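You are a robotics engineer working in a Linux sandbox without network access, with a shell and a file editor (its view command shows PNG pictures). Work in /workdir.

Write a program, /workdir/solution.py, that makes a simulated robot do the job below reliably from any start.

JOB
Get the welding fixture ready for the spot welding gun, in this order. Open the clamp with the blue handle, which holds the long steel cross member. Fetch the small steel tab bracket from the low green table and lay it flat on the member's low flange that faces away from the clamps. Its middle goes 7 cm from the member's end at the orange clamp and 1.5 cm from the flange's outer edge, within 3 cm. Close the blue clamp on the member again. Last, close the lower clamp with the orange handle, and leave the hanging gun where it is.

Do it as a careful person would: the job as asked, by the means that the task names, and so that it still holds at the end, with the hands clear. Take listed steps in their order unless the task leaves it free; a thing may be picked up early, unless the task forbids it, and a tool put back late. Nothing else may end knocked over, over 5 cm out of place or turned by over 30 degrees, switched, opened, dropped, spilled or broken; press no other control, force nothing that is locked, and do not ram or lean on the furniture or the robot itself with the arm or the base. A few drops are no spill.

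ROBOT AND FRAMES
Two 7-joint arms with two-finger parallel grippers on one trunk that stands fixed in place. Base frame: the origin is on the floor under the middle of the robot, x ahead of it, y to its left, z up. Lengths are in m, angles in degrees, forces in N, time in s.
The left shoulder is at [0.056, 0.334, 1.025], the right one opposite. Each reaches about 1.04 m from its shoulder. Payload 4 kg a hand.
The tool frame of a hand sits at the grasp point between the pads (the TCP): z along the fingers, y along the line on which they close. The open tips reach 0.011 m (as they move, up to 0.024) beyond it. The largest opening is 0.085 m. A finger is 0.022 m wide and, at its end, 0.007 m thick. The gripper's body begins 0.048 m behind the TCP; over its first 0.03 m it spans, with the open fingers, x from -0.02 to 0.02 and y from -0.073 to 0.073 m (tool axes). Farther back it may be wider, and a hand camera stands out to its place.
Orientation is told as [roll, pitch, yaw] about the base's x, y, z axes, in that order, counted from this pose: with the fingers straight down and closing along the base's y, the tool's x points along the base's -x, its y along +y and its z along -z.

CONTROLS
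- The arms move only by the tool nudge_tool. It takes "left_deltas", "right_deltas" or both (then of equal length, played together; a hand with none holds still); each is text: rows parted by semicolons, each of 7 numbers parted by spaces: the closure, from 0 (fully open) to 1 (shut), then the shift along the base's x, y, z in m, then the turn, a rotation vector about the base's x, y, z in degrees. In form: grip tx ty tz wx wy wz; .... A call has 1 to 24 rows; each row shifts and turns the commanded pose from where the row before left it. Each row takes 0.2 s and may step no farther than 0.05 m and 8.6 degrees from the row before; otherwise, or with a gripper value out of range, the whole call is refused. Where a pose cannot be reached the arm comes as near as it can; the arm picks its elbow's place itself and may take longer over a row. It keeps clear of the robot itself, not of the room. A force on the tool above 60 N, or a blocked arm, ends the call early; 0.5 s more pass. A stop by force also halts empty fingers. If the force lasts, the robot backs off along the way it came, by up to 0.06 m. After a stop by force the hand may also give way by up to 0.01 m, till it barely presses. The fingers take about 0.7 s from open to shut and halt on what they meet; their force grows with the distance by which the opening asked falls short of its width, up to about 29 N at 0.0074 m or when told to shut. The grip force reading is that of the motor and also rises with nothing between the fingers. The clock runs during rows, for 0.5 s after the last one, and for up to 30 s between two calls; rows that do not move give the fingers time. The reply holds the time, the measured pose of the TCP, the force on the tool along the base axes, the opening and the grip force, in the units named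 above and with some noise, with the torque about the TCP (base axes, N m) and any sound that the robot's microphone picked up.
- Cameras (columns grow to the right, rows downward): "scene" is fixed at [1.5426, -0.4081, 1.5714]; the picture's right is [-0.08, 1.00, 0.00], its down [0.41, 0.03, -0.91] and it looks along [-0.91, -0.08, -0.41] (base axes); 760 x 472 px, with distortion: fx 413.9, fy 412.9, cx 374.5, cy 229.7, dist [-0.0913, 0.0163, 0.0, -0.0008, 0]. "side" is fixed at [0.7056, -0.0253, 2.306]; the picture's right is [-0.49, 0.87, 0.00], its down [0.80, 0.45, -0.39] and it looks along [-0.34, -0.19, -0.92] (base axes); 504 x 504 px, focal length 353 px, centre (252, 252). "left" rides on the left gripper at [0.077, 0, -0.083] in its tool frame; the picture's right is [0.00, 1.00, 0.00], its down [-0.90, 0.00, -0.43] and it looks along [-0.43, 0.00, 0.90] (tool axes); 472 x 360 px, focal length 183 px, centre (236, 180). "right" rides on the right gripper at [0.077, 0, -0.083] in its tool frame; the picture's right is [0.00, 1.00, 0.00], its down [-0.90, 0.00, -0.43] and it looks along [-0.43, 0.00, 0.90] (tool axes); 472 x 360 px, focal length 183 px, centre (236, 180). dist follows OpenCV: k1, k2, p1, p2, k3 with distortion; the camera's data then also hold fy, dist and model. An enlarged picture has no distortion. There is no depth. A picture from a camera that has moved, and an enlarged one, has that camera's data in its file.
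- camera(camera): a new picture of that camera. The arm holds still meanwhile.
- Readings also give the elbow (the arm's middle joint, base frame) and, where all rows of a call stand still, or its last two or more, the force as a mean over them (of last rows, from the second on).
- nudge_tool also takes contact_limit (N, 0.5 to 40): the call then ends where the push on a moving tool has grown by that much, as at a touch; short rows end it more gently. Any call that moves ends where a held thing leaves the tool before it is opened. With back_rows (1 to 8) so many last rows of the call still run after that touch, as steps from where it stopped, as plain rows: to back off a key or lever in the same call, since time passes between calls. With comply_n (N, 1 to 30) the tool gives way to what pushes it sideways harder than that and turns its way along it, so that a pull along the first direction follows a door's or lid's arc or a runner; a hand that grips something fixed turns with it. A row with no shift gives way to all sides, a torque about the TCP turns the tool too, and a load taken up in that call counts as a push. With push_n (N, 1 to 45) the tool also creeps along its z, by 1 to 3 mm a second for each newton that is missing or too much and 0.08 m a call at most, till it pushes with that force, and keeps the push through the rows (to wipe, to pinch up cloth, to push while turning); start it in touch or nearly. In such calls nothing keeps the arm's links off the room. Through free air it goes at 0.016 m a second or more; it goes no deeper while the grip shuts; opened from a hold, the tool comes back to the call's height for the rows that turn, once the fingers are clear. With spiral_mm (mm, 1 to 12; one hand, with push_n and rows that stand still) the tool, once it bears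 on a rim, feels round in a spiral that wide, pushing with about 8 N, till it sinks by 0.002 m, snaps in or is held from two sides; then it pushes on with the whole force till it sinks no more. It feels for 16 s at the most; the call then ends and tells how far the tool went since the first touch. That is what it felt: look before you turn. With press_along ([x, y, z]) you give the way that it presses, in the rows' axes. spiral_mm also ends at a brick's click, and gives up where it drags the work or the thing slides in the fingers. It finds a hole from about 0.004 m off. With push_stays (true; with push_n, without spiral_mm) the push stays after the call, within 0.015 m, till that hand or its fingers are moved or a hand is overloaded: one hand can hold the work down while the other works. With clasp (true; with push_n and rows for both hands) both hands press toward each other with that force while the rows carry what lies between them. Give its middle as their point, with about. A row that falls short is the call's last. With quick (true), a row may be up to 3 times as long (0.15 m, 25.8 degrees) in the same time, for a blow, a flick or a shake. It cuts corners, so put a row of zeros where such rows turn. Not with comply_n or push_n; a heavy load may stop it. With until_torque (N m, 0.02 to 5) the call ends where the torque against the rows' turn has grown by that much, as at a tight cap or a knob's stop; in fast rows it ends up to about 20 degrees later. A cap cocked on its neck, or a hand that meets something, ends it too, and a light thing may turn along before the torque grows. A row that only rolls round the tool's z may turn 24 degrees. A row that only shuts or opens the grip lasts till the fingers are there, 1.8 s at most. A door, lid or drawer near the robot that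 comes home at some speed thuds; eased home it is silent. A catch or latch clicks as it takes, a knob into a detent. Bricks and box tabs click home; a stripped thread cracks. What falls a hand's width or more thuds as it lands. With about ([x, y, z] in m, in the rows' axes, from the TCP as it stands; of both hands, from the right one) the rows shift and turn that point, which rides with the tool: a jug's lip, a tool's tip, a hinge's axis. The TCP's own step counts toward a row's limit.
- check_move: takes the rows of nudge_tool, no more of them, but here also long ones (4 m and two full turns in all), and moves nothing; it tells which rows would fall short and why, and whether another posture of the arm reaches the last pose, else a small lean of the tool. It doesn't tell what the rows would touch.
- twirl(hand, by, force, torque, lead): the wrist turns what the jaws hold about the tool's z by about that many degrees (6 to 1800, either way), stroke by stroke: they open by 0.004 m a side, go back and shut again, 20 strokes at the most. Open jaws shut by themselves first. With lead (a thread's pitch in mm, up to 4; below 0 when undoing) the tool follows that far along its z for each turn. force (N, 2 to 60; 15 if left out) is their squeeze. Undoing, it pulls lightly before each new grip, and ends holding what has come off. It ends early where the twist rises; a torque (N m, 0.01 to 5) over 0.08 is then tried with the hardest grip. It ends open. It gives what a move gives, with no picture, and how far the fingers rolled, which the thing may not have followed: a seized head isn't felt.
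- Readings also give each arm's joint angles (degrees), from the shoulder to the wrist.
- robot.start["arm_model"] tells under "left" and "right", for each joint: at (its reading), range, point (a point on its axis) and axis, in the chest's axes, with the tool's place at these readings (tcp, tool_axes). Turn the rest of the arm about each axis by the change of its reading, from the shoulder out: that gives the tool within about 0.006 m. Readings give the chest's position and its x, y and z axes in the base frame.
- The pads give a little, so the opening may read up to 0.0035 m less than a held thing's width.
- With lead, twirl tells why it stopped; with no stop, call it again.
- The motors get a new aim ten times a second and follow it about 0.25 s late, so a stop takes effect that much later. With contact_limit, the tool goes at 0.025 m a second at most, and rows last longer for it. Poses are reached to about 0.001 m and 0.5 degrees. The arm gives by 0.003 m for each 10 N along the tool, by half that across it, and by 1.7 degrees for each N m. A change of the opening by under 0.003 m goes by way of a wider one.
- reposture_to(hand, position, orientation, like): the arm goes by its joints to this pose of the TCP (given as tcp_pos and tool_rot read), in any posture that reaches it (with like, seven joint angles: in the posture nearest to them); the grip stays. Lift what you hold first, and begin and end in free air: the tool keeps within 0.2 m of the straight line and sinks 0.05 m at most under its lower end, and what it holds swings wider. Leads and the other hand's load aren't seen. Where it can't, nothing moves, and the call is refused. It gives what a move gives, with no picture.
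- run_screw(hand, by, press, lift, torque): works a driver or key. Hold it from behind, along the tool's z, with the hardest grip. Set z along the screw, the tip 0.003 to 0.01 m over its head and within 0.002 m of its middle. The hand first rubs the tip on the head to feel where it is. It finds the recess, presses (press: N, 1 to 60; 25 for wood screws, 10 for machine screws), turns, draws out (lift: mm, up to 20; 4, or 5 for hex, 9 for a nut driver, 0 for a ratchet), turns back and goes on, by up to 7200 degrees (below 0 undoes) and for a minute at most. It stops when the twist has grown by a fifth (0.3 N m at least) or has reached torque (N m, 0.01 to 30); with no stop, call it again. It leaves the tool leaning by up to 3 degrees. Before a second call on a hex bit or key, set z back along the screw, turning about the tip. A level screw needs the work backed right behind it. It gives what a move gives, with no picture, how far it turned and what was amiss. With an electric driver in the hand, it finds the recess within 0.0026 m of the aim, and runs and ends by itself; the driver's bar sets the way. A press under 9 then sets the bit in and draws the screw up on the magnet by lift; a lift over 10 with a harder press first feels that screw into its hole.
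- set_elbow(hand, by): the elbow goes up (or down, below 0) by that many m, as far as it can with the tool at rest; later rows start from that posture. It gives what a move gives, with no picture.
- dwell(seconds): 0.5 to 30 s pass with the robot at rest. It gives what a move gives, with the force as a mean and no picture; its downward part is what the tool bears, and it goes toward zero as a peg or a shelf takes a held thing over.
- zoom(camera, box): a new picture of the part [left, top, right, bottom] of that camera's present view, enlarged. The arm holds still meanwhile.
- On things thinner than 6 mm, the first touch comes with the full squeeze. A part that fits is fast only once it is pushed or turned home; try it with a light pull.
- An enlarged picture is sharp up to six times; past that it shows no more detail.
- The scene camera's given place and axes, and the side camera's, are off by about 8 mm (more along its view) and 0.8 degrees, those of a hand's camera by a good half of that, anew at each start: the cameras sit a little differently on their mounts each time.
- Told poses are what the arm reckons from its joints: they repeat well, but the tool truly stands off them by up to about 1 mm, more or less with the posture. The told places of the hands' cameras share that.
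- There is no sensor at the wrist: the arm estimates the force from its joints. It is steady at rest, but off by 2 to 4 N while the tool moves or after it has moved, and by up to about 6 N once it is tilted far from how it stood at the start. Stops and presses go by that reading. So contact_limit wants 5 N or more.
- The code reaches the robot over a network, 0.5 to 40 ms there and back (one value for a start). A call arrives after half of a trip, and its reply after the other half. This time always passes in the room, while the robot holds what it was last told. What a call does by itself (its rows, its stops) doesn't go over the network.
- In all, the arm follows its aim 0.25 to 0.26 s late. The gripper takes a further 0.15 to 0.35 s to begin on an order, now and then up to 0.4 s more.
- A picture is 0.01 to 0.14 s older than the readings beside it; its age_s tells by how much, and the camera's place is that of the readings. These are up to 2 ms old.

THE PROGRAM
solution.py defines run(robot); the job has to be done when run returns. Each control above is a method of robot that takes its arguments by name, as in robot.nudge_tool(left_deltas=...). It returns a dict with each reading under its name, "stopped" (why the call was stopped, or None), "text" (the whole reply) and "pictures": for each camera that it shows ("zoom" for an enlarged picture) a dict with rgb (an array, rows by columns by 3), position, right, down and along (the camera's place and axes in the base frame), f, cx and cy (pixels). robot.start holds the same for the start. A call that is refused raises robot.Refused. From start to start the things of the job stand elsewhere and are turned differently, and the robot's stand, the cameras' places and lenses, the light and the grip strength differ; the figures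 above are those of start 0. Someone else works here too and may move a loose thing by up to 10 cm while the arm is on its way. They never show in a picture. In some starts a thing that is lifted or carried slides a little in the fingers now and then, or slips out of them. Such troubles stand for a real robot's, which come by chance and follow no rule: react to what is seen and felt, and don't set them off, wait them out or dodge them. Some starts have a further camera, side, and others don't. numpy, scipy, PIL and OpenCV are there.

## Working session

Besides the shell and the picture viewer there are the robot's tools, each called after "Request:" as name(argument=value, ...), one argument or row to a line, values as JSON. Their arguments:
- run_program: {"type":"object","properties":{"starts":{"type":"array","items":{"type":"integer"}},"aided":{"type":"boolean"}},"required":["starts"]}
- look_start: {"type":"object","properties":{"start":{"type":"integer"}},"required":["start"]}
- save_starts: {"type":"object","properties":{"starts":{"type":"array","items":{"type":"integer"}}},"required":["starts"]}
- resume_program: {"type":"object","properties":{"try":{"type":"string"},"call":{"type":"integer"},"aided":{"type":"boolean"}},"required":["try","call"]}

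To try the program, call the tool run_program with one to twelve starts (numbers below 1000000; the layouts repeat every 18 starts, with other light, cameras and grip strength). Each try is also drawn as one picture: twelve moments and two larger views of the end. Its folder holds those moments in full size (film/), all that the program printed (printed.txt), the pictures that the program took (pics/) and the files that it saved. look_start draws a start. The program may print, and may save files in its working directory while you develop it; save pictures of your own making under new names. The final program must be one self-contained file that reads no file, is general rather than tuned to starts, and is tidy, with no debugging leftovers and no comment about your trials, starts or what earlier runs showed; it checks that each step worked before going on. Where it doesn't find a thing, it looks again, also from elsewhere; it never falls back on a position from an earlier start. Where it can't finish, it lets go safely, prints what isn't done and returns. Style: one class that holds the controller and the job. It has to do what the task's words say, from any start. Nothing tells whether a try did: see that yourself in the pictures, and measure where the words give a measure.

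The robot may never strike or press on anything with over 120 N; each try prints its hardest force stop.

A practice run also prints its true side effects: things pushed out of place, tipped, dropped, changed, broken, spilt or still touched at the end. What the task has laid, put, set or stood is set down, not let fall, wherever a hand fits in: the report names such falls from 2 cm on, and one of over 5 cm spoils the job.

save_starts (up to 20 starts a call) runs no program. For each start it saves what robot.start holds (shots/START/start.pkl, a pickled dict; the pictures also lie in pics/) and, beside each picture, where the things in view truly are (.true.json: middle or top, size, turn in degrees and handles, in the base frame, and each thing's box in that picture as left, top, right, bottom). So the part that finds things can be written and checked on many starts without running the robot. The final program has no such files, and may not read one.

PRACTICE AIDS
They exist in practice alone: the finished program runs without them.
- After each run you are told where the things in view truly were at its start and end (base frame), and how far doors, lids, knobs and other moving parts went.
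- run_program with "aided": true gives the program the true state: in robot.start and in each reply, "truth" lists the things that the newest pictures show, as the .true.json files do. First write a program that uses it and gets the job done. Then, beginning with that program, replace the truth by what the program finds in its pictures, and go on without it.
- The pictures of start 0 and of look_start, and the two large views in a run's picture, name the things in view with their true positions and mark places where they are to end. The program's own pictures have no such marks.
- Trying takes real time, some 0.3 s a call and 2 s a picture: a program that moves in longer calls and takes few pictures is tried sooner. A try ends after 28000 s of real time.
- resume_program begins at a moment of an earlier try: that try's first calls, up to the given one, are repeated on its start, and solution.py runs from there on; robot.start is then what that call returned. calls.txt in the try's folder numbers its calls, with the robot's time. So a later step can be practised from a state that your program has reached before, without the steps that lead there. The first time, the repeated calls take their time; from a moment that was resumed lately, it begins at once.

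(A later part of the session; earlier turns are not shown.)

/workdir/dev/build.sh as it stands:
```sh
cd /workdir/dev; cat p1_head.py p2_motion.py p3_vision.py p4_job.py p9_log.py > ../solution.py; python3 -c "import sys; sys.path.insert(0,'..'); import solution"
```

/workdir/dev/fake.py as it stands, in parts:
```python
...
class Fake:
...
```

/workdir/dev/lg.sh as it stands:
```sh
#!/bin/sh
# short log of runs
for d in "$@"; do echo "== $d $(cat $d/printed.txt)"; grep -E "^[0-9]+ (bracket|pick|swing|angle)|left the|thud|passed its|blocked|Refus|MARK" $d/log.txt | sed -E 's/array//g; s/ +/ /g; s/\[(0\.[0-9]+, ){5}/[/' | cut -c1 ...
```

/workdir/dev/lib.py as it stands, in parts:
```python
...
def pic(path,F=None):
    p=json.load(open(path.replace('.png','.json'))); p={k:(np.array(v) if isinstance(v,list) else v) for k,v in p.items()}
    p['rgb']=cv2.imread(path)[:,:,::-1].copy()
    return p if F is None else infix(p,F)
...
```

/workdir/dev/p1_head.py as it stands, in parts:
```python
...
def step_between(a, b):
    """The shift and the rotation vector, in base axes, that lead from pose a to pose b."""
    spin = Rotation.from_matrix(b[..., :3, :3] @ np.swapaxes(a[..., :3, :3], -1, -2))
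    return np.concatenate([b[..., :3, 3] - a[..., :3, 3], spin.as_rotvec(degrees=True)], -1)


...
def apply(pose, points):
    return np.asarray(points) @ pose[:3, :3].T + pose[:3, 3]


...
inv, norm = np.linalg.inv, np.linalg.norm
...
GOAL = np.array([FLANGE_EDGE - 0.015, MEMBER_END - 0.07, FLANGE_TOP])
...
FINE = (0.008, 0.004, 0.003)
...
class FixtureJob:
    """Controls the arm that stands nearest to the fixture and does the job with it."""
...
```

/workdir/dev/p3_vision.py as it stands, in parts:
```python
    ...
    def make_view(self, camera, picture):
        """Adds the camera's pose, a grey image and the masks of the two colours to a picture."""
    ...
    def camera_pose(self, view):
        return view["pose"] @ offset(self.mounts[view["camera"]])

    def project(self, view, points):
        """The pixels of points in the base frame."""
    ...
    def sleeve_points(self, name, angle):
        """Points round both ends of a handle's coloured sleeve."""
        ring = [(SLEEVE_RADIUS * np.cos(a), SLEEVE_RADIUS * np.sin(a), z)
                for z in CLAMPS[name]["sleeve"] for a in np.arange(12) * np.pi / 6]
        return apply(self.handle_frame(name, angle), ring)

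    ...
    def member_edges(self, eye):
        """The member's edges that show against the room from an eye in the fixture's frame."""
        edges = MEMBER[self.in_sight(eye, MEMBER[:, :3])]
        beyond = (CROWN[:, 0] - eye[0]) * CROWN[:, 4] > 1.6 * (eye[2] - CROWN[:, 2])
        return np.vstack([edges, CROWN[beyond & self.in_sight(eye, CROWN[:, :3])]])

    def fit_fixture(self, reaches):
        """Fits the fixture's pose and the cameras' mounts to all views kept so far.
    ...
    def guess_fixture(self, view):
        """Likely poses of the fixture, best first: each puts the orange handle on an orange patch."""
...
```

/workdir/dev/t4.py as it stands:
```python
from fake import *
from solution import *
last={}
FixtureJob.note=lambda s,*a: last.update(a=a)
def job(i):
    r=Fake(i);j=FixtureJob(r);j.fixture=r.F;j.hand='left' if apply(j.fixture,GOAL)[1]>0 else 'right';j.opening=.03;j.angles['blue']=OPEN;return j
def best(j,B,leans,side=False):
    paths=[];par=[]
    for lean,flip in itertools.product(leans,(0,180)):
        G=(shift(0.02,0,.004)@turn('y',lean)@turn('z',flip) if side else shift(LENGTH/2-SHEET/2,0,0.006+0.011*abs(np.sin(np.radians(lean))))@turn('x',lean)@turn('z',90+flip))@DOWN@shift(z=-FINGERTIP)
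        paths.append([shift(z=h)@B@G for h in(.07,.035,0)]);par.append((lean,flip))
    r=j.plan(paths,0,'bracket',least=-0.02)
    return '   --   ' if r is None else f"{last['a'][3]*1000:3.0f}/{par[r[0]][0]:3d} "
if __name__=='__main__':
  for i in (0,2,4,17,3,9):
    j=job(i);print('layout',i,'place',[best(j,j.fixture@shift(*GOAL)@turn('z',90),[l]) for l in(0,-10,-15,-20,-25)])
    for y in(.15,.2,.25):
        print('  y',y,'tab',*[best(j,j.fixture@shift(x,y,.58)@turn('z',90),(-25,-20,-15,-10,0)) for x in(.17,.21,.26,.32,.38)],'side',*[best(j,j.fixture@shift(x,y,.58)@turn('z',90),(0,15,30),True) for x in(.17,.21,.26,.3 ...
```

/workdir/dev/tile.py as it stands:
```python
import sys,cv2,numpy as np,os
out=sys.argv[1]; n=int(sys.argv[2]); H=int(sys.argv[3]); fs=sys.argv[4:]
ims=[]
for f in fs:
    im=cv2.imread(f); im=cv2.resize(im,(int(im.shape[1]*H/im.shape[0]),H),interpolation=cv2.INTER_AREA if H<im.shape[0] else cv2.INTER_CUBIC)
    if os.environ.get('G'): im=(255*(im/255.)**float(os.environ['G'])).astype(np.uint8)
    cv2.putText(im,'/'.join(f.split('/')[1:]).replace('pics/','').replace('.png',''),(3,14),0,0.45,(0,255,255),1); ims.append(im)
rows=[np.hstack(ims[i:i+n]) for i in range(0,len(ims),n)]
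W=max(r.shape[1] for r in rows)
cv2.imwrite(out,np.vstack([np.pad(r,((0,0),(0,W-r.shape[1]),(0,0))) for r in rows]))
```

Request:
run_program(
  starts=[18,19,21,22,30,27],
  aided=true,
)

```text
start 18: the program ran to its end; ended at 68 s after 18 calls; force stops 0; side effects: none; picture: runs/018_start18/film.png
truly, at the start (base frame, m): blue clamp handle middle [0.451, -0.75, 1.278], turned to -0.0 degrees (shut 0.0, open 88.0); steel tab bracket middle [0.664, -0.513, 0.591], turned 90.0 degrees; weld spot on the fixture's member top [0.638, -0.622, 1.068], turned 90.0 degrees; orange clamp handle middle [0.463, -0.407, 0.88], turned to 88.0 degrees (shut 0.0, open 88.0); rack roller middle [0.625, 0.573, 0.882], turned to 0.0 degrees (shut 0.0, open 360.0); rack roller middle [0.625, 0.67, 0.903], turned to 0.0 degrees (shut 0.0, open 360.0); rack roller middle [0.625, 0.475, 0.861], turned to -2.0 degrees (shut 0.0, open 360.0); blue clamp arm middle [0.539, -0.75, 1.185], turned to -0.2 degrees (shut -3.0, open 91.0); orange clamp arm middle [0.463, -0.488, 0.936], turned to 88.0 degrees (shut -3.0, open 91.0); rack roller middle [0.625, 0.768, 0.924], turned to 0.0 degrees (shut 0.0, open 360.0); steel cross member middle [0.58, -0.71, 1.084], turned 90.0 degrees; rack roller middle [0.625, 0.377, 0.841], turned to -1.9 degrees (shut 0.0, open 360.0)
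truly, at the end (base frame, m): blue clamp handle middle [0.451, -0.75, 1.278], turned to -0.0 degrees (shut 0.0, open 88.0); steel tab bracket middle [0.664, -0.513, 0.591], turned 90.0 degrees; weld spot on the fixture's member top [0.638, -0.622, 1.068], turned 90.0 degrees; orange clamp handle middle [0.463, -0.407, 0.88], turned to 88.0 degrees (shut 0.0, open 88.0); rack roller middle [0.625, 0.573, 0.882], turned to 0.0 degrees (shut 0.0, open 360.0); rack roller middle [0.625, 0.67, 0.903], turned to 0.0 degrees (shut 0.0, open 360.0); rack roller middle [0.625, 0.475, 0.861], turned to -2.0 degrees (shut 0.0, open 360.0); rack roller middle [0.625, 0.768, 0.924], turned to 0.0 degrees (shut 0.0, open 360.0); rack roller middle [0.625, 0.377, 0.841], turned to -1.9 degrees (shut 0.0, open 360.0)
truly, parts that move: blue clamp handle turns from 0 (shut) to 88 (open) degrees: -0 at the start, -0 to -0 on the way, -0 at the end; orange clamp handle turns from 0 (shut) to 88 (open) degrees: 88 at the start, 88 to 88 on the way, 88 at the end; rack roller turns from 0 (shut) to 360 (open) degrees: 0 at the start, 0 to 0 on the way, 0 at the end; rack roller turns from 0 (shut) to 360 (open) degrees: 0 at the start, 0 to 0 on the way, 0 at the end; rack roller turns from 0 (shut) to 360 (open) degrees: -2 at the start, -2 to -2 on the way, -2 at the end; blue clamp arm turns from -3 (shut) to 91 (open) degrees: -0.2 at the start, -0.2 to -0.2 on the way, -0.2 at the end; orange clamp arm turns from -3 (shut) to 91 (open) degrees: 88 at the start, 88 to 88 on the way, 88 at the end; rack roller turns from 0 (shut) to 360 (open) degrees: 0 at the start, 0 to 0 on the way, 0 at the end
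the hand's camera does not confirm where the fixture stands

start 19: the program ran to its end; ended at 139 s after 64 calls; force stops 0; side effects: bracket was dropped, not set down; bracket doesn't lie flat; steel tab bracket was let fall 35 cm into its place; picture: runs/018_start19/film.png
truly, at the start (base frame, m): blue clamp handle middle [0.451, -0.65, 1.278], turned to -0.0 degrees (shut 0.0, open 88.0); steel tab bracket middle [0.787, -0.459, 0.591], turned 90.0 degrees; weld spot on the fixture's member top [0.638, -0.522, 1.068], turned 90.0 degrees; orange clamp handle middle [0.463, -0.307, 0.88], turned to 88.0 degrees (shut 0.0, open 88.0); rack roller middle [0.625, 0.584, 0.43], turned to 0.0 degrees (shut 0.0, open 360.0); rack roller middle [0.625, 0.485, 0.421], turned to 0.0 degrees (shut 0.0, open 360.0); rack roller middle [0.625, 0.684, 0.439], turned to 0.0 degrees (shut 0.0, open 360.0); blue clamp arm middle [0.539, -0.65, 1.185], turned to -0.2 degrees (shut -3.0, open 91.0); rack roller middle [0.625, 0.385, 0.412], turned to 0.0 degrees (shut 0.0, open 360.0); steel cross member middle [0.58, -0.61, 1.084], turned 90.0 degrees; rack roller middle [0.625, 0.783, 0.447], turned to 0.0 degrees (shut 0.0, open 360.0); orange clamp arm middle [0.463, -0.388, 0.936], turned to 88.0 degrees (shut -3.0, open 91.0); rack roller middle [0.625, 0.285, 0.404], turned to 0.0 degrees (shut 0.0, open 360.0)
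truly, at the end (base frame, m): blue clamp handle middle [0.451, -0.65, 1.278], turned to -0.0 degrees (shut 0.0, open 88.0); steel tab bracket middle [0.733, -0.447, 0.582], turned -115.0 degrees; weld spot on the fixture's member top [0.638, -0.522, 1.068], turned 90.0 degrees; orange clamp handle middle [0.463, -0.307, 0.88], turned to 88.0 degrees (shut 0.0, open 88.0); orange clamp arm middle [0.463, -0.388, 0.936], turned to 88.0 degrees (shut -3.0, open 91.0); hex nut middle [0.7, -0.564, 0.59], turned 124.0 degrees; hex nut middle [0.671, -0.586, 0.59], turned 175.0 degrees; small blue bin middle [0.708, -0.603, 0.612], turned 128.0 degrees; hex nut middle [0.723, -0.594, 0.59], turned 107.0 degrees; hex nut middle [0.695, -0.616, 0.59], turned 158.0 degrees; hex nut middle [0.747, -0.624, 0.59], turned 90.0 degrees; rack roller middle [0.625, 0.584, 0.43], turned to 0.0 degrees (shut 0.0, open 360.0); hex nut middle [0.718, -0.646, 0.59], turned 141.0 degrees; rack roller middle [0.625, 0.485, 0.421], turned to 0.0 degrees (shut 0.0, open 360.0); rack roller middle [0.625, 0.684, 0.439], turned to 0.0 degrees (shut 0.0, open 360.0); marker pen middle [0.786, -0.667, 0.59], turned 68.0 degrees
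truly, parts that move: blue clamp handle turns from 0 (shut) to 88 (open) degrees: -0 at the start, -0 to -0 on the way, -0 at the end; orange clamp handle turns from 0 (shut) to 88 (open) degrees: 88 at the start, 88 to 88 on the way, 88 at the end; rack roller turns from 0 (shut) to 360 (open) degrees: 0 at the start, 0 to 0 on the way, 0 at the end; rack roller turns from 0 (shut) to 360 (open) degrees: 0 at the start, 0 to 0 on the way, 0 at the end; rack roller turns from 0 (shut) to 360 (open) degrees: 0 at the start, 0 to 0 on the way, 0 at the end; blue clamp arm turns from -3 (shut) to 91 (open) degrees: -0.2 at the start, -0.2 to -0.2 on the way, -0.2 at the end; rack roller turns from 0 (shut) to 360 (open) degrees: 0 at the start, 0 to 0 on the way, 0 at the end; rack roller turns from 0 (shut) to 360 (open) degrees: 0 at the start, 0 to 0 on the way, 0 at the end
the arm cannot reach the bracket where it lies

start 21: the program ran to its end; ended at 364 s after 169 calls; force stops 0; side effects: bracket was dropped, not set down; steel tab bracket was let fall 36 cm into its place; picture: runs/018_start21/film.png
truly, at the start (base frame, m): blue clamp handle middle [0.637, 0.142, 1.278], turned to -0.0 degrees (shut 0.0, open 88.0); steel tab bracket middle [0.742, 0.534, 0.591], turned 135.0 degrees; weld spot on the fixture's member top [0.679, 0.365, 1.068], turned 135.0 degrees; orange clamp handle middle [0.403, 0.393, 0.88], turned to 88.0 degrees (shut 0.0, open 88.0); orange clamp arm middle [0.46, 0.336, 0.936], turned to 88.0 degrees (shut -3.0, open 91.0); steel cross member middle [0.7, 0.262, 1.084], turned 135.0 degrees; blue clamp arm middle [0.699, 0.204, 1.185], turned to -0.2 degrees (shut -3.0, open 91.0)
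truly, at the end (base frame, m): blue clamp handle middle [0.637, 0.142, 1.278], turned to -0.0 degrees (shut 0.0, open 88.0); steel tab bracket middle [0.704, 0.538, 0.572], turned 147.0 degrees; weld spot on the fixture's member top [0.679, 0.365, 1.068], turned 135.0 degrees; orange clamp handle middle [0.403, 0.393, 0.88], turned to 88.0 degrees (shut 0.0, open 88.0); orange clamp arm middle [0.46, 0.336, 0.936], turned to 88.0 degrees (shut -3.0, open 91.0); hex nut middle [0.752, 0.379, 0.59], turned 169.0 degrees; small blue bin middle [0.786, 0.357, 0.612], turned 173.0 degrees; hex nut middle [0.748, 0.343, 0.59], turned -140.0 degrees; hex nut middle [0.79, 0.374, 0.59], turned 152.0 degrees; hex nut middle [0.785, 0.339, 0.59], turned -157.0 degrees; hex nut middle [0.828, 0.37, 0.59], turned 135.0 degrees; steel cross member middle [0.7, 0.262, 1.084], turned 135.0 degrees; marker pen middle [0.886, 0.367, 0.59], turned 113.0 degrees; blue clamp arm middle [0.699, 0.204, 1.185], turned to -0.2 degrees (shut -3.0, open 91.0)
truly, parts that move: blue clamp handle turns from 0 (shut) to 88 (open) degrees: -0 at the start, -0 to -0 on the way, -0 at the end; orange clamp handle turns from 0 (shut) to 88 (open) degrees: 88 at the start, 88 to 88 on the way, 88 at the end; orange clamp arm turns from -3 (shut) to 91 (open) degrees: 88 at the start, 88 to 88 on the way, 88 at the end; blue clamp arm turns from -3 (shut) to 91 (open) degrees: -0.2 at the start, -0.2 to -0.2 on the way, -0.2 at the end; rack roller turns from 0 (shut) to 360 (open) degrees: -1.7 at the start, -1.7 to -1.7 on the way, -1.7 at the end
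the bracket does not get to its place

start 22: the program ran to its end; ended at 185 s after 72 calls; force stops 0; side effects: bracket was dropped, not set down; bracket doesn't lie flat; steel tab bracket was let fall 44 cm into its place; picture: runs/018_start22/film.png
truly, at the start (base frame, m): blue clamp handle middle [0.501, -0.6, 1.278], turned to -0.0 degrees (shut 0.0, open 88.0); steel tab bracket middle [0.796, -0.408, 0.591], turned 90.0 degrees; weld spot on the fixture's member top [0.688, -0.472, 1.068], turned 90.0 degrees; orange clamp handle middle [0.513, -0.257, 0.88], turned to 88.0 degrees (shut 0.0, open 88.0); orange clamp arm middle [0.513, -0.338, 0.936], turned to 88.0 degrees (shut -3.0, open 91.0); steel cross member middle [0.63, -0.56, 1.084], turned 90.0 degrees; blue clamp arm middle [0.589, -0.6, 1.185], turned to -0.2 degrees (shut -3.0, open 91.0)
truly, at the end (base frame, m): blue clamp handle middle [0.501, -0.6, 1.278], turned to -0.0 degrees (shut 0.0, open 88.0); steel tab bracket middle [0.765, -0.467, 0.614], turned -122.0 degrees; weld spot on the fixture's member top [0.688, -0.472, 1.068], turned 90.0 degrees; orange clamp handle middle [0.513, -0.257, 0.88], turned to 88.0 degrees (shut 0.0, open 88.0); orange clamp arm middle [0.513, -0.338, 0.936], turned to 88.0 degrees (shut -3.0, open 91.0); hex nut middle [0.75, -0.514, 0.59], turned 124.0 degrees; small blue bin middle [0.758, -0.553, 0.612], turned 128.0 degrees; hex nut middle [0.773, -0.544, 0.59], turned 107.0 degrees; hex nut middle [0.745, -0.566, 0.59], turned 158.0 degrees; hex nut middle [0.797, -0.574, 0.59], turned 90.0 degrees; hex nut middle [0.768, -0.596, 0.59], turned 141.0 degrees; rack roller middle [0.675, 0.136, 0.757],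 turned to -1.7 degrees (shut 0.0, open 360.0); marker pen middle [0.836, -0.617, 0.59], turned 68.0 degrees; steel cross member middle [0.63, -0.56, 1.084], turned 90.0 degrees
truly, parts that move: blue clamp handle turns from 0 (shut) to 88 (open) degrees: -0 at the start, -0 to -0 on the way, -0 at the end; orange clamp handle turns from 0 (shut) to 88 (open) degrees: 88 at the start, 88 to 88 on the way, 88 at the end; orange clamp arm turns from -3 (shut) to 91 (open) degrees: 88 at the start, 88 to 88 on the way, 88 at the end; blue clamp arm turns from -3 (shut) to 91 (open) degrees: -0.2 at the start, -0.2 to -0.2 on the way, -0.2 at the end; rack roller turns from 0 (shut) to 360 (open) degrees: -1.7 at the start, -1.7 to -1.7 on the way, -1.7 at the end
the bracket is not to be found

start 30: the program ran to its end; ended at 118 s after 48 calls; force stops 0; side effects: bracket on the floor; bracket was dropped, not set down; steel tab bracket was let fall 30 cm into its place; picture: runs/018_start30/film.png
truly, at the start (base frame, m): blue clamp handle middle [0.637, 0.142, 1.278], turned to -0.0 degrees (shut 0.0, open 88.0); steel tab bracket middle [0.661, 0.47, 0.591], turned 135.0 degrees; weld spot on the fixture's member top [0.679, 0.365, 1.068], turned 135.0 degrees; orange clamp handle middle [0.403, 0.393, 0.88], turned to 88.0 degrees (shut 0.0, open 88.0); orange clamp arm middle [0.46, 0.336, 0.936], turned to 88.0 degrees (shut -3.0, open 91.0); steel cross member middle [0.7, 0.262, 1.084], turned 135.0 degrees; blue clamp arm middle [0.699, 0.204, 1.185], turned to -0.2 degrees (shut -3.0, open 91.0)
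truly, at the end (base frame, m): blue clamp handle middle [0.637, 0.142, 1.278], turned to -0.0 degrees (shut 0.0, open 88.0); steel tab bracket middle [0.667, 0.556, 0.011], turned 136.0 degrees; weld spot on the fixture's member top [0.679, 0.365, 1.068], turned 135.0 degrees; orange clamp handle middle [0.403, 0.393, 0.88], turned to 88.0 degrees (shut 0.0, open 88.0); orange clamp arm middle [0.46, 0.336, 0.936], turned to 88.0 degrees (shut -3.0, open 91.0); steel cross member middle [0.7, 0.262, 1.084], turned 135.0 degrees; blue clamp arm middle [0.699, 0.204, 1.185], turned to -0.2 degrees (shut -3.0, open 91.0); small blue bin middle [0.786, 0.357, 0.612], turned 173.0 degrees; hex nut middle [0.752, 0.379, 0.59], turned 169.0 degrees; hex nut middle [0.79, 0.374, 0.59], turned 152.0 degrees; hex nut middle [0.785, 0.339, 0.59], turned -157.0 degrees; hex nut middle [0.828, 0.37, 0.59], turned 135.0 degrees
truly, parts that move: blue clamp handle turns from 0 (shut) to 88 (open) degrees: -0 at the start, -0 to -0 on the way, -0 at the end; orange clamp handle turns from 0 (shut) to 88 (open) degrees: 88 at the start, 88 to 88 on the way, 88 at the end; orange clamp arm turns from -3 (shut) to 91 (open) degrees: 88 at the start, 88 to 88 on the way, 88 at the end; blue clamp arm turns from -3 (shut) to 91 (open) degrees: -0.2 at the start, -0.2 to -0.2 on the way, -0.2 at the end; rack roller turns from 0 (shut) to 360 (open) degrees: -1.7 at the start, -1.7 to -1.7 on the way, -1.7 at the end
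floor

start 27: the program ran to its end; ended at 95 s after 42 calls; force stops 0; side effects: bracket on the floor; bracket was dropped, not set down; steel tab bracket was let fall 65 cm into its place; picture: runs/018_start27/film.png
truly, at the start (base frame, m): blue clamp handle middle [0.5, 0.601, 1.278], turned to -0.0 degrees (shut 0.0, open 88.0); steel tab bracket middle [0.291, 0.827, 0.591], turned -180.0 degrees; weld spot on the fixture's member top [0.372, 0.788, 1.068], turned -180.0 degrees; orange clamp handle middle [0.157, 0.613, 0.88], turned to 88.0 degrees (shut 0.0, open 88.0); orange clamp arm middle [0.238, 0.613, 0.936], turned to 88.0 degrees (shut -3.0, open 91.0); steel cross member middle [0.46, 0.73, 1.084], turned 180.0 degrees; blue clamp arm middle [0.5, 0.689, 1.185], turned to -0.2 degrees (shut -3.0, open 91.0)
truly, at the end (base frame, m): blue clamp handle middle [0.5, 0.601, 1.278], turned to -0.0 degrees (shut 0.0, open 88.0); steel tab bracket middle [0.116, 0.983, 0.011], turned -164.0 degrees; weld spot on the fixture's member top [0.372, 0.788, 1.068], turned -180.0 degrees; orange clamp handle middle [0.157, 0.613, 0.88], turned to 88.0 degrees (shut 0.0, open 88.0); steel cross member middle [0.46, 0.73, 1.084], turned 180.0 degrees; blue clamp arm middle [0.5, 0.689, 1.185], turned to -0.2 degrees (shut -3.0, open 91.0); orange clamp arm middle [0.238, 0.613, 0.936], turned to 88.0 degrees (shut -3.0, open 91.0)
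truly, parts that move: blue clamp handle turns from 0 (shut) to 88 (open) degrees: -0 at the start, -0 to -0 on the way, -0 at the end; orange clamp handle turns from 0 (shut) to 88 (open) degrees: 88 at the start, 88 to 88 on the way, 88 at the end; orange clamp arm turns from -3 (shut) to 91 (open) degrees: 88 at the start, 88 to 88 on the way, 88 at the end; blue clamp arm turns from -3 (shut) to 91 (open) degrees: -0.2 at the start, -0.2 to -0.2 on the way, -0.2 at the end
floor
```

```bash
cd /workdir/runs && grep -E " view " 018_start18/log.txt | cut -c1-170; grep -h -E "MARK|==" 018_*/log.txt | cut -c1-120; W=130 sh ../dev/lg.sh 018_start21 | head -14; ls 018_start18/pics/*.png | xargs -n1 basename | tr '\n' ' '; cd ..; G=1 python3 dev/tile.py /tmp/a.png 4 290 $(ls runs/018_start18/pics/*.png | tail -n +5)
```

```text
1 view scene 0.82 0.027 ERR [-203.6 -102.8   -3. ] 9.28 mount [  0.1 -11.3  -3.4   1.6   0.5  -2.2]
2 view side 0.13 0.0195 ERR [-215.6  -94.3   -4.8] 9.17 mount [-3.1 -1.6 -7.2  0.7 -1.2  0.4]
7 view right 0.37 0.0103 ERR [-217.2  -93.3   -3.3] 8.71 mount [ 0.5 -0.5  0.4  0.   0.  -0. ]
9 view right 0.33 0.0105 ERR [-217.  -102.7   -3.5] 8.71 mount [ 0.  -1.4  0.4  0.1 -0.1 -0.1]
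10 view right 0.27 0.0105 ERR [-216.8 -102.8   -3.5] 8.9 mount [ 0.2 -1.4  0.4  0.1 -0.  -0.1]
13 view right 0.36 0.0096 ERR [-210.5  -93.2   -5.3] 7.82 mount [-0.9  1.7 -1.4 -0.3 -0.  -0.3]
16 view right 0.31 0.0103 ERR [-208.3  -94.4   -3.3] 9.1 mount [-0.8  0.1 -0.3 -0.  -0.1  0. ]
18 view right 0.29 0.0101 ERR [-217.6  -94.8   -1.6] 9.03 mount [ 0.3 -1.2  1.6  0.2  0.1  0.1]
9 MARK travel failed False
31 MARK drop from [0.3  0.23 0.97] to [0.314 0.185 0.59 ] -21.0 0
60 MARK drop from [0.3  0.25 1.03] to [0.283 0.202 0.581] -115.0 164
26 MARK drop from [0.29 0.23 1.07] to [0.331 0.197 0.59 ] -113.0 0
44 MARK drop from [0.31 0.22 0.98] to [0.329 0.23  0.571] 147.0 180
30 MARK drop from [0.3  0.25 0.91] to [0.33  0.2   0.593] 57.0 0
47 MARK drop from [0.27 0.22 1.1 ] to [0.263 0.132 0.616] -122.0 100
25 MARK drop from [0.26 0.19 1.1 ] to [0.37  0.218 0.59 ] 141.0 0
41 MARK drop from [0.25 0.2  1.12] to [0.382 0.386 0.01 ] -164.0 0
30 MARK drop from [0.27 0.26 0.84] to [0.264 0.214 0.591] 134.0 0
47 MARK drop from [0.29 0.25 0.97] to [0.317 0.272 0.011] 136.0 0
== 018_start21 the bracket does not get to its place
13 bracket (([0.353, 0.202, 0.591]), 135.1, 0.1) [0.26, 0.32, 0.63] ERR [-1.3 1.1 1.4] 135.0 0 AT [0.353 0.201 0.59 ]
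13 pick (False, -15, 0, 10, 0) 0 [0.19 0.13 1.07]
17 bracket (([0.353, 0.203, 0.591]), 135.1, 0.1) near 0.65 ERR [-1.7 1.7 1.1] 135.0 0 AT [0.353 0.201 0.59 ]
23 nudge 62.4 [0.2919 0.2329 1.0693] F [ 1.6 -0.6 0.9] w 0.012 0.1 gap [0.055] ['heard: thud']
26 MARK drop from [0.29 0.23 1.07] to [0.331 0.197 0.59 ] -113.0 0
31 bracket (([0.331, 0.199, 0.591]), -113.2, 0.0) [0.3, 0.31, 0.71] ERR [-0.7 1.2 1.4] -113.0 0 AT [0.331 0.197 0.59 ]
31 pick (False, 15, 180, 0, 0) 0 [0.19 0.13 1.07]
35 bracket (([0.331, 0.199, 0.591]), -113.1, 0.1) near 0.63 ERR [-0.9 1.8 1. ] -113.0 0 AT [0.331 0.197 0.59 ]
41 nudge 101.8 [0.3082 0.2244 0.9756] F [ 1. -1. 1.5] w 0.012 0.1 gap [0.022] ['heard: thud']
44 MARK drop from [0.31 0.22 0.98] to [0.329 0.23 0.571] 147.0 180
49 bracket (([0.328, 0.232, 0.591]), 147.1, 0.0) [0.29, 0.32, 0.67] ERR [-1.3 0.7 20.4] 147.0 180 AT [0.329 0.23 0.571]
49 pick (False, -15, 0, 10, 0) 0 [0.19 0.13 1.07]
53 bracket (([0.328, 0.233, 0.591]), 146.9, 0.0) near 0.6 ERR [-2.1 1.3 20.4] 147.0 180 AT [0.329 0.23 0.571]
000_left.png 000_right.png 000_scene.png 000_side.png 001_zoom.png 002_zoom.png 010_right.png 012_right.png 013_right.png 018_right.png 021_zoom.png 024_zoom.png 
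```

View /tmp/a.png

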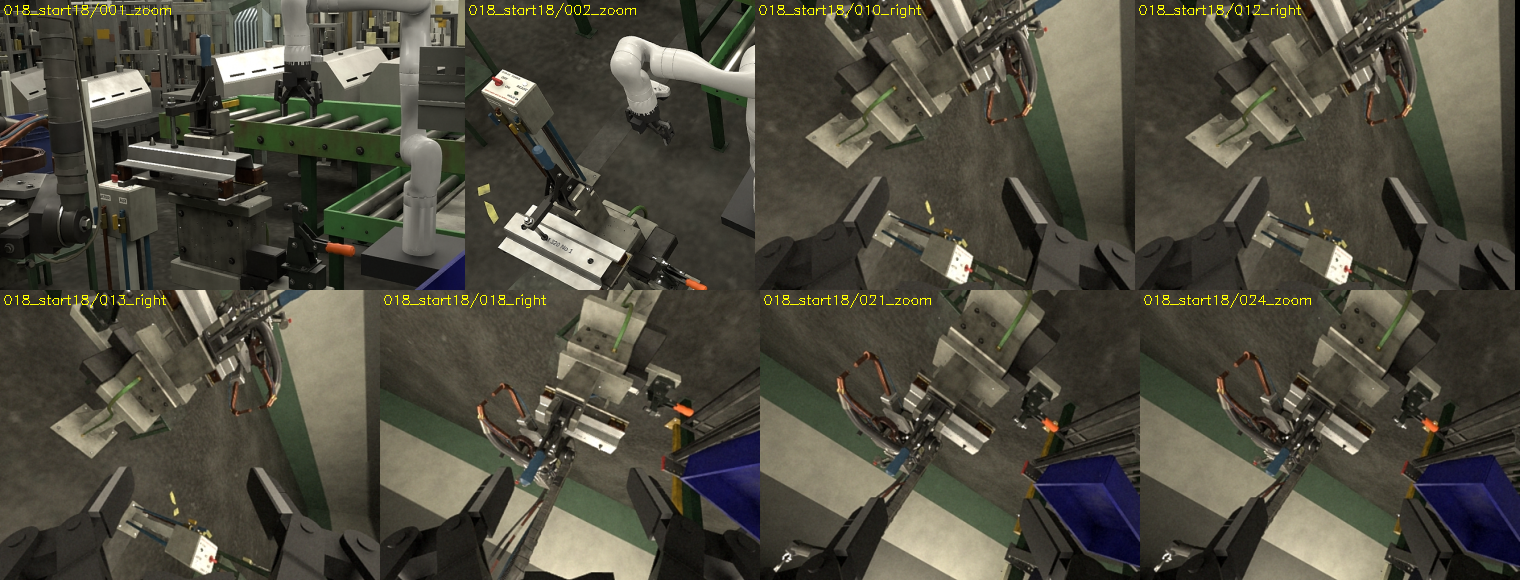

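```bash
cd /workdir/dev && sh build.sh && cat > /tmp/q.py <<'E'
import sys; sys.path.insert(0,'/workdir/dev')
from t4 import *
from lib import pic
np.set_printoptions(suppress=True,precision=2,linewidth=200)
r=Fake(18); j=FixtureJob(r); F=r.F
def err(P): return np.r_[(apply(inv(F)@P,GOAL)-GOAL)*1000,step_between(F,P)[5]].round()
v=j.make_view('scene',r.start['pictures']['scene']); close=j.make_view('scene',pic('/workdir/runs/018_start18/pics/001_zoom.png'))
print(apply(inv(F),v['position']))
ims=[]
for g in j.guess_fixture(v)+[F]:
    j.fixture,j.views=g,[close]; j.mounts['scene']=np.zeros(6)
    q=j.fit_fixture((0.02,0.015)+FINE); print(err(g),'->',err(j.fixture),round(q,2),j.mounts['scene']*[1e3,1e3,1e3,1,1,1],len(close['marks']),(close['marks'][:,7]>1).sum()/2)
    im=cv2.resize(close['rgb'][:,:,::-1],None,fx=2,fy=2,interpolation=cv2.INTER_CUBIC)
    E=j.member_edges((inv(j.fixture)@j.camera_pose(close))[:3,3])
    for p in j.project(close,np.vstack([apply(j.fixture,E[:,:3]),j.sleeve_points('blue',0),j.sleeve_points('orange',88)])): cv2.circle(im,tuple(int(x) for x in p*2+.5),2,(0,0,255),-1)
    ims.append(im[60:900,330:1220])
cv2.imwrite('/tmp/a.png',cv2.resize(np.hstack([ims[0],ims[-1]]),None,fx=.8,fy=.8,interpolation=cv2.INTER_AREA))
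E
python3 /tmp/q.py; cat t7.py | head -30
```

```text
[1.15 0.96 1.4 ]
[ -9.  14. -33.   2.] -> [-1.  7. -2.  0.] 1.5 [ 0.   -5.98 -1.47  0.83 -0.2   0.82] 59 2.0
[ 49.  48. -13.   6.] -> [-1.  7. -2.  0.] 1.5 [-0.03 -5.91 -1.63  0.83 -0.22  0.81] 59 2.0
[-60. -14. -53.   0.] -> [-47. -11.  -2.  -3.] 0.89 [-0.02 -5.79 -1.39  1.29 -0.03  0.07] 42 1.0
[-122.  -49.  -75.   -4.] -> [-88. -55.  -0. -10.] 0.77 [-0.01  0.    0.07  1.91 -0.51  2.04] 41 1.0
[104.  83.   6.  10.] -> [-1.  7. -2.  0.] 1.5 [-0.06 -5.86 -1.79  0.83 -0.24  0.81] 59 2.0
[160. 107.  36.   8.] -> [109. 109.   1.  24.] 0.17 [ 0.08  3.1   0.71 -0.87  0.3  -1.06] 17 0.0
[0. 0. 0. 0.] -> [-203. -103.   -3.    9.] 0.82 [  0.06 -11.61  -3.43   1.55   0.55  -2.19] 33 1.0
from t4 import *
for i in (0,2,4,17,3,9):
  for name in CLAMPS:
    j=job(i); j.opening=.05; j.angles={'blue':SHUT,'orange':OPEN}
    out=[]
    for az in (-90,-70,70,90):
      for lean in (45,60,75,90,105):
        paths=[]
        for flip in (0,180):
            arc=[j.handle_frame(name,a)@shift(z=CLAMPS[name]['hold'])@turn('ZY',[az,lean])@DOWN@turn('z',flip) for a in np.linspace(88,-4,10)]
            paths.append([arc[0]@shift(z=-b) for b in(.07,.035)]+arc+[arc[-1]@shift(z=-b) for b in(.035,.07)])
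        r=j.plan(paths,0,name)
        if r is not None: out.append(f"{az}/{lean}:{last['a'][3]*1000:.0f},{last['a'][5]:.2f}")
    print(i,name,*out)
```

View /tmp/a.png

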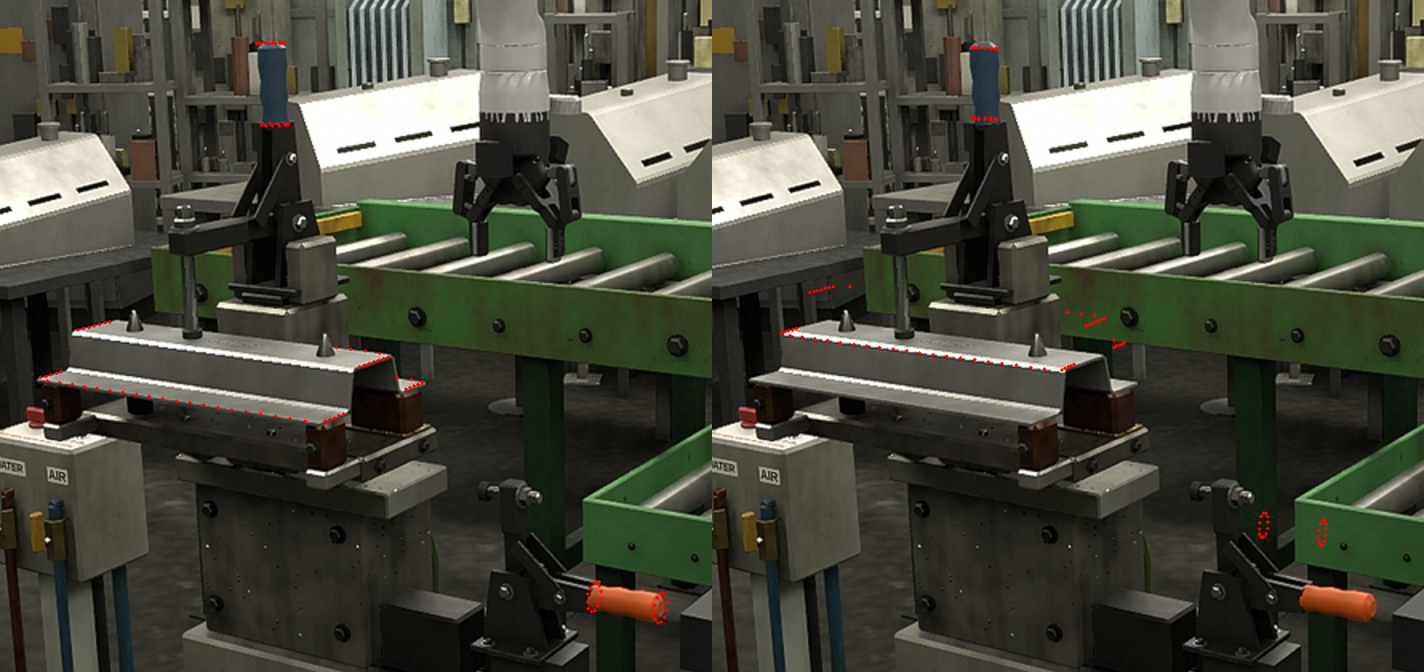

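```bash
cd /workdir/dev; wc -l p*.py; cat p1_head.py
```

```text
  207 p1_head.py
  297 p2_motion.py
  415 p3_vision.py
  225 p4_job.py
  155 p4_old.py
   84 p9_aided.py
   21 p9_chaos.py
   16 p9_exp.py
   31 p9_log.py
 1451 total
"""Gets the welding fixture ready: blue clamp open, bracket on the flange, both clamps shut.

Poses are 4 x 4 matrices and angles are in degrees, joint angles in radians. The fixture's
frame has its origin on the floor under the blue clamp's pivot, x from that clamp toward the
cross member and y along the member toward the orange clamp. Only the dimensions of the
equipment are known beforehand; where it stands is measured in the pictures.
"""
import itertools
from typing import NamedTuple

import cv2
import numpy as np
from scipy import ndimage, optimize
from scipy.spatial.transform import Rotation


def shift(x=0.0, y=0.0, z=0.0):
    pose = np.eye(4)
    pose[:3, 3] = x, y, z
    return pose


def turn(axes, angles):
    pose = np.eye(4)
    pose[:3, :3] = Rotation.from_euler(axes, angles, degrees=True).as_matrix()
    return pose


def offset(step):
    """The pose made of a shift and a rotation vector."""
    pose = shift(*step[:3])
    pose[:3, :3] = Rotation.from_rotvec(step[3:], degrees=True).as_matrix()
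    return pose


def step_between(a, b):
    """The shift and the rotation vector, in base axes, that lead from pose a to pose b."""
    spin = Rotation.from_matrix(b[..., :3, :3] @ np.swapaxes(a[..., :3, :3], -1, -2))
    return np.concatenate([b[..., :3, 3] - a[..., :3, 3], spin.as_rotvec(degrees=True)], -1)


def heading(pose):
    return np.degrees(np.arctan2(pose[1, 0], pose[0, 0]))


def apply(pose, points):
    return np.asarray(points) @ pose[:3, :3].T + pose[:3, 3]


def outline(corners, spacing):
    """Points along a polyline, away from its corners, each followed by the line's direction."""
    rows = []
    for a, b in zip(np.array(corners), np.array(corners[1:])):
        count = max(1, round(np.linalg.norm(b - a) / spacing))
        rows += [np.r_[a + (b - a) * (k + 1) / (count + 1), (b - a) / np.linalg.norm(b - a)] for k in range(count)]
    return np.array(rows)


inv, norm = np.linalg.inv, np.linalg.norm
DOWN = turn("y", 180)
ALL_ROUND = np.array([turn("z", yaw) for yaw in range(0, 360, 6)])

# A clamp's handle points along its hinge's z when shut and opens by a turn about the hinge's y.
# The hand comes from one of the sides, counted round the handle, and leans away from the handle's
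# line; the loose sides will do only where the toggle does not resist.
CLAMPS = {
    "blue": {"hinge": shift(0, 0, 1.19) @ turn("z", 180), "sleeve": (0.091, 0.166),
             "hold": 0.148, "push": 40, "arm": 0.13, "spindle": 0.085,
             "sides": (-105, -90, 90, 105), "loose sides": (150, 180, 210),
             "leans": ((35, 48, 62, 75, 88), (35, 48, 62, 75, 88))},
    "orange": {"hinge": shift(0.013, 0.265, 0.876) @ turn("z", 90), "sleeve": (0.078, 0.143),
               "hold": 0.120, "push": 12, "arm": 0.085, "spindle": 0.03,
               "sides": (-30, 0, 30), "loose sides": (),
               "leans": ((-20, 0, 20, 45, 60, 72, 85), (-60, -45, -30, -15, 5))},
}
SHUT, OPEN = 0.0, 88.0
SLEEVE_RADIUS = 0.013

# The bracket's frame is under the middle of its plate, with x toward the upright tab.
LENGTH, WIDTH, HEIGHT, SHEET = 0.070, 0.032, 0.022, 0.003
TAB = shift(LENGTH / 2 - SHEET / 2)
HOLE = np.array([(-0.02 + 0.004 * np.cos(a), 0.004 * np.sin(a), 0, -np.sin(a), np.cos(a), 0)
                 for a in np.arange(12) * np.pi / 6])
CORNERS = np.array([(x, y, z) for x, z in ((-LENGTH / 2, 0), (LENGTH / 2, 0), (LENGTH / 2, HEIGHT))
                    for y in (-WIDTH / 2, WIDTH / 2)])
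FACE = np.array([(x, y, SHEET) for x in np.linspace(-0.03, 0.02, 8) for y in (-0.01, 0.01)])
TABLE_TOP, FLANGE_TOP = 0.58, 1.068
MEMBER_END, FLANGE_EDGE = 0.20, 0.205
GOAL = np.array([FLANGE_EDGE - 0.015, MEMBER_END - 0.07, FLANGE_TOP])
HOIST = (0.36, 0.28, 1.16)
HOVER = 0.03
OPEN_SPOT = (0.29, 0.235, TABLE_TOP)

# Edges of the member, with the bright steel on their left as seen from above.
MEMBER = np.vstack([
    outline([(0.168, -0.12, 1.068), (0.205, -0.12, 1.068)], 0.008),
    outline([(0.205, -0.12, 1.068), (0.205, 0.20, 1.068)], 0.016),
    outline([(0.205, 0.20, 1.068), (0.168, 0.20, 1.068)], 0.008),
    outline([(0.092, 0.20, 1.068), (0.055, 0.20, 1.068)], 0.008),
    outline([(0.055, 0.20, 1.068), (0.055, -0.12, 1.068)], 0.016),
    outline([(0.157, 0.20, 1.102), (0.103, 0.20, 1.102)], 0.008),
    outline([(0.103, -0.12, 1.102), (0.157, -0.12, 1.102)], 0.008)])
CROWN = np.vstack([outline([(0.159, -0.12, 1.102), (0.159, 0.20, 1.102)], 0.016),
                   outline([(0.101, 0.20, 1.102), (0.101, -0.12, 1.102)], 0.016)])

TABLE_GRID = np.stack(np.broadcast_arrays(*np.mgrid[0.08:0.52:0.002, -0.3:0.38:0.002], TABLE_TOP), -1)

# How far edges are sought in the last rounds of a fit, and how freely the bracket's pose may give.
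FINE = (0.008, 0.004, 0.003)
RESTING = np.array([0.01, 0.01, 0.0005, 0.3, 0.3, 10])
GRIPPED = np.array([0.0005, 0.005, 0.004, 6, 2, 2])

# Boxes to keep out of, as x, y and z ranges: the cell in the fixture's frame, the trunk in the base's.
CELL = np.array([
    (0.04, 0.215, -0.13, 0.21, 0.99, 1.068),     # flanges and their rests
    (0.10, 0.16, -0.12, 0.20, 1.06, 1.103),      # crown of the member
    (0.122, 0.138, -0.08, 0.16, 1.10, 1.123),    # locating pins
    (-0.15, 0.12, -0.09, 0.17, 0.72, 1.01),      # body of the fixture
    (-0.10, 0.06, -0.04, 0.10, 0.0, 0.72),       # its post
    (-0.045, 0.045, -0.04, 0.055, 1.0, 1.21),    # foot of the blue clamp
    (-0.11, 0.06, 0.14, 0.235, 0.74, 0.86),      # block under the orange clamp
    (-0.025, 0.055, 0.20, 0.35, 0.72, 0.76),     # shelf of the orange clamp
    (-0.02, 0.045, 0.235, 0.325, 0.75, 0.90),    # foot of the orange clamp
    (0.14, 0.44, -0.28, 0.31, 0.0, TABLE_TOP),   # green table
    (-0.16, 0.52, 0.61, 2.6, 0.0, 0.88),         # rack: lower shelves
    (0.0, 0.42, 0.61, 1.3, 0.8, 1.08),           # rack: tote
    (-0.14, 0.50, 0.67, 2.6, 1.22, 1.45),        # rack: upper shelf
    (0.03, 0.45, 0.70, 2.6, 1.3, 1.75),          # rack: crates
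    (-0.19, -0.09, 0.78, 0.90, 0.0, 1.58),       # rack: post
    (0.40, 0.56, -0.10, 0.11, 0.93, 2.2),        # gun: cable
    (0.36, 1.3, -0.45, 0.0, 0.8, 1.3),           # gun: body
    (0.14, 0.45, -0.48, -0.21, 0.95, 1.25),      # gun: electrodes
    (0.6, 1.0, -0.1, 0.15, 0.0, 1.3),            # gun: hoses
    (-0.47, -0.30, -0.82, -0.63, 0.0, 0.85),     # switch post
    (-2.5, -0.89, -1.5, 2.6, 0.0, 0.68),         # conveyor: lower deck
    (-2.5, -1.12, -1.5, 2.6, 0.0, 1.0),          # conveyor: upper deck
])
TRUNK = np.array([
    (-0.08, 0.17, -0.45, 0.45, 0.68, 0.745),     # shoulder plate
    (-0.11, 0.11, -0.11, 0.11, 0.0, 0.70),       # pedestal
    (-0.09, -0.01, -0.04, 0.04, 0.74, 1.55),     # mast
    (-0.12, 0.06, -0.11, 0.11, 1.48, 1.63),      # head
])
AMPLE = 0.045

# Balls (x, y, z, radius) that cover the wrist, the hand's body and its cameras, in the tool frame.
HAND = np.array(
    [(0, 0, z, 0.041) for z in (-0.27, -0.235, -0.2, -0.165, -0.135, -0.11)]
    + [(0.056, y, -0.143, 0.02) for y in (-0.032, 0, 0.032)]
    + [(0, y, -0.072, 0.022) for y in (-0.05, -0.018, 0.018, 0.05)]
    + [(0.082, 0, -0.092, 0.021), (-0.042, 0, -0.088, 0.025)])
HANDS = ("left", "right")
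EYE = shift(0.077, 0, -0.083) @ turn("y", -25.5) @ turn("z", 90)
STROKE = 0.085
FINGERTIP = 0.024


class Grasp(NamedTuple):
    """A way to pinch the bracket's tab: by its faces, or across its width.

    The hand leans about the line on which the fingers close. It may also rock and twist against
    that line: the shutting fingers then turn the bracket till it is held as if both were zero.
    """
    across: bool
    lean: float
    flip: float
    rock: float = 0
    twist: float = 0

    def pose(self):
        """The tool's pose in the bracket's frame."""
        height = (0.002 if self.across else 0.005) + 0.011 * abs(np.sin(np.radians(self.lean))) + abs(self.rock) / 12000
        return (TAB @ shift(-0.005 * self.across) @ turn("ZY", [self.twist + 90 * self.across, self.rock])
                @ shift(z=height) @ turn("XZ", [self.lean, 90 + self.flip]) @ DOWN @ shift(z=-FINGERTIP))

    def held(self):
        return self._replace(rock=0, twist=0).pose()

    def width(self):
        return WIDTH if self.across else SHEET

    def opening(self):
        return (0.06 if self.across else 0.022) + 0.0005 * abs(self.rock) + 0.0004 * abs(self.twist)


class Unfinished(Exception):
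    """A step of the job could not be done."""


class FixtureJob:
    """Controls the arm that stands nearest to the fixture and does the job with it."""

    def __init__(self, robot):
        self.robot = robot
        self.state = robot.start
        self.random = np.random.default_rng(1)
        self.hand = None
        self.fixture = None
        self.doubt = 0.0
        self.opening = STROKE
        self.load = None
        self.angles = {"blue": SHUT, "orange": OPEN}
        self.clutter = np.zeros((0, 4))
        self.balked = []
        self.views = []
        self.mounts = {}
```

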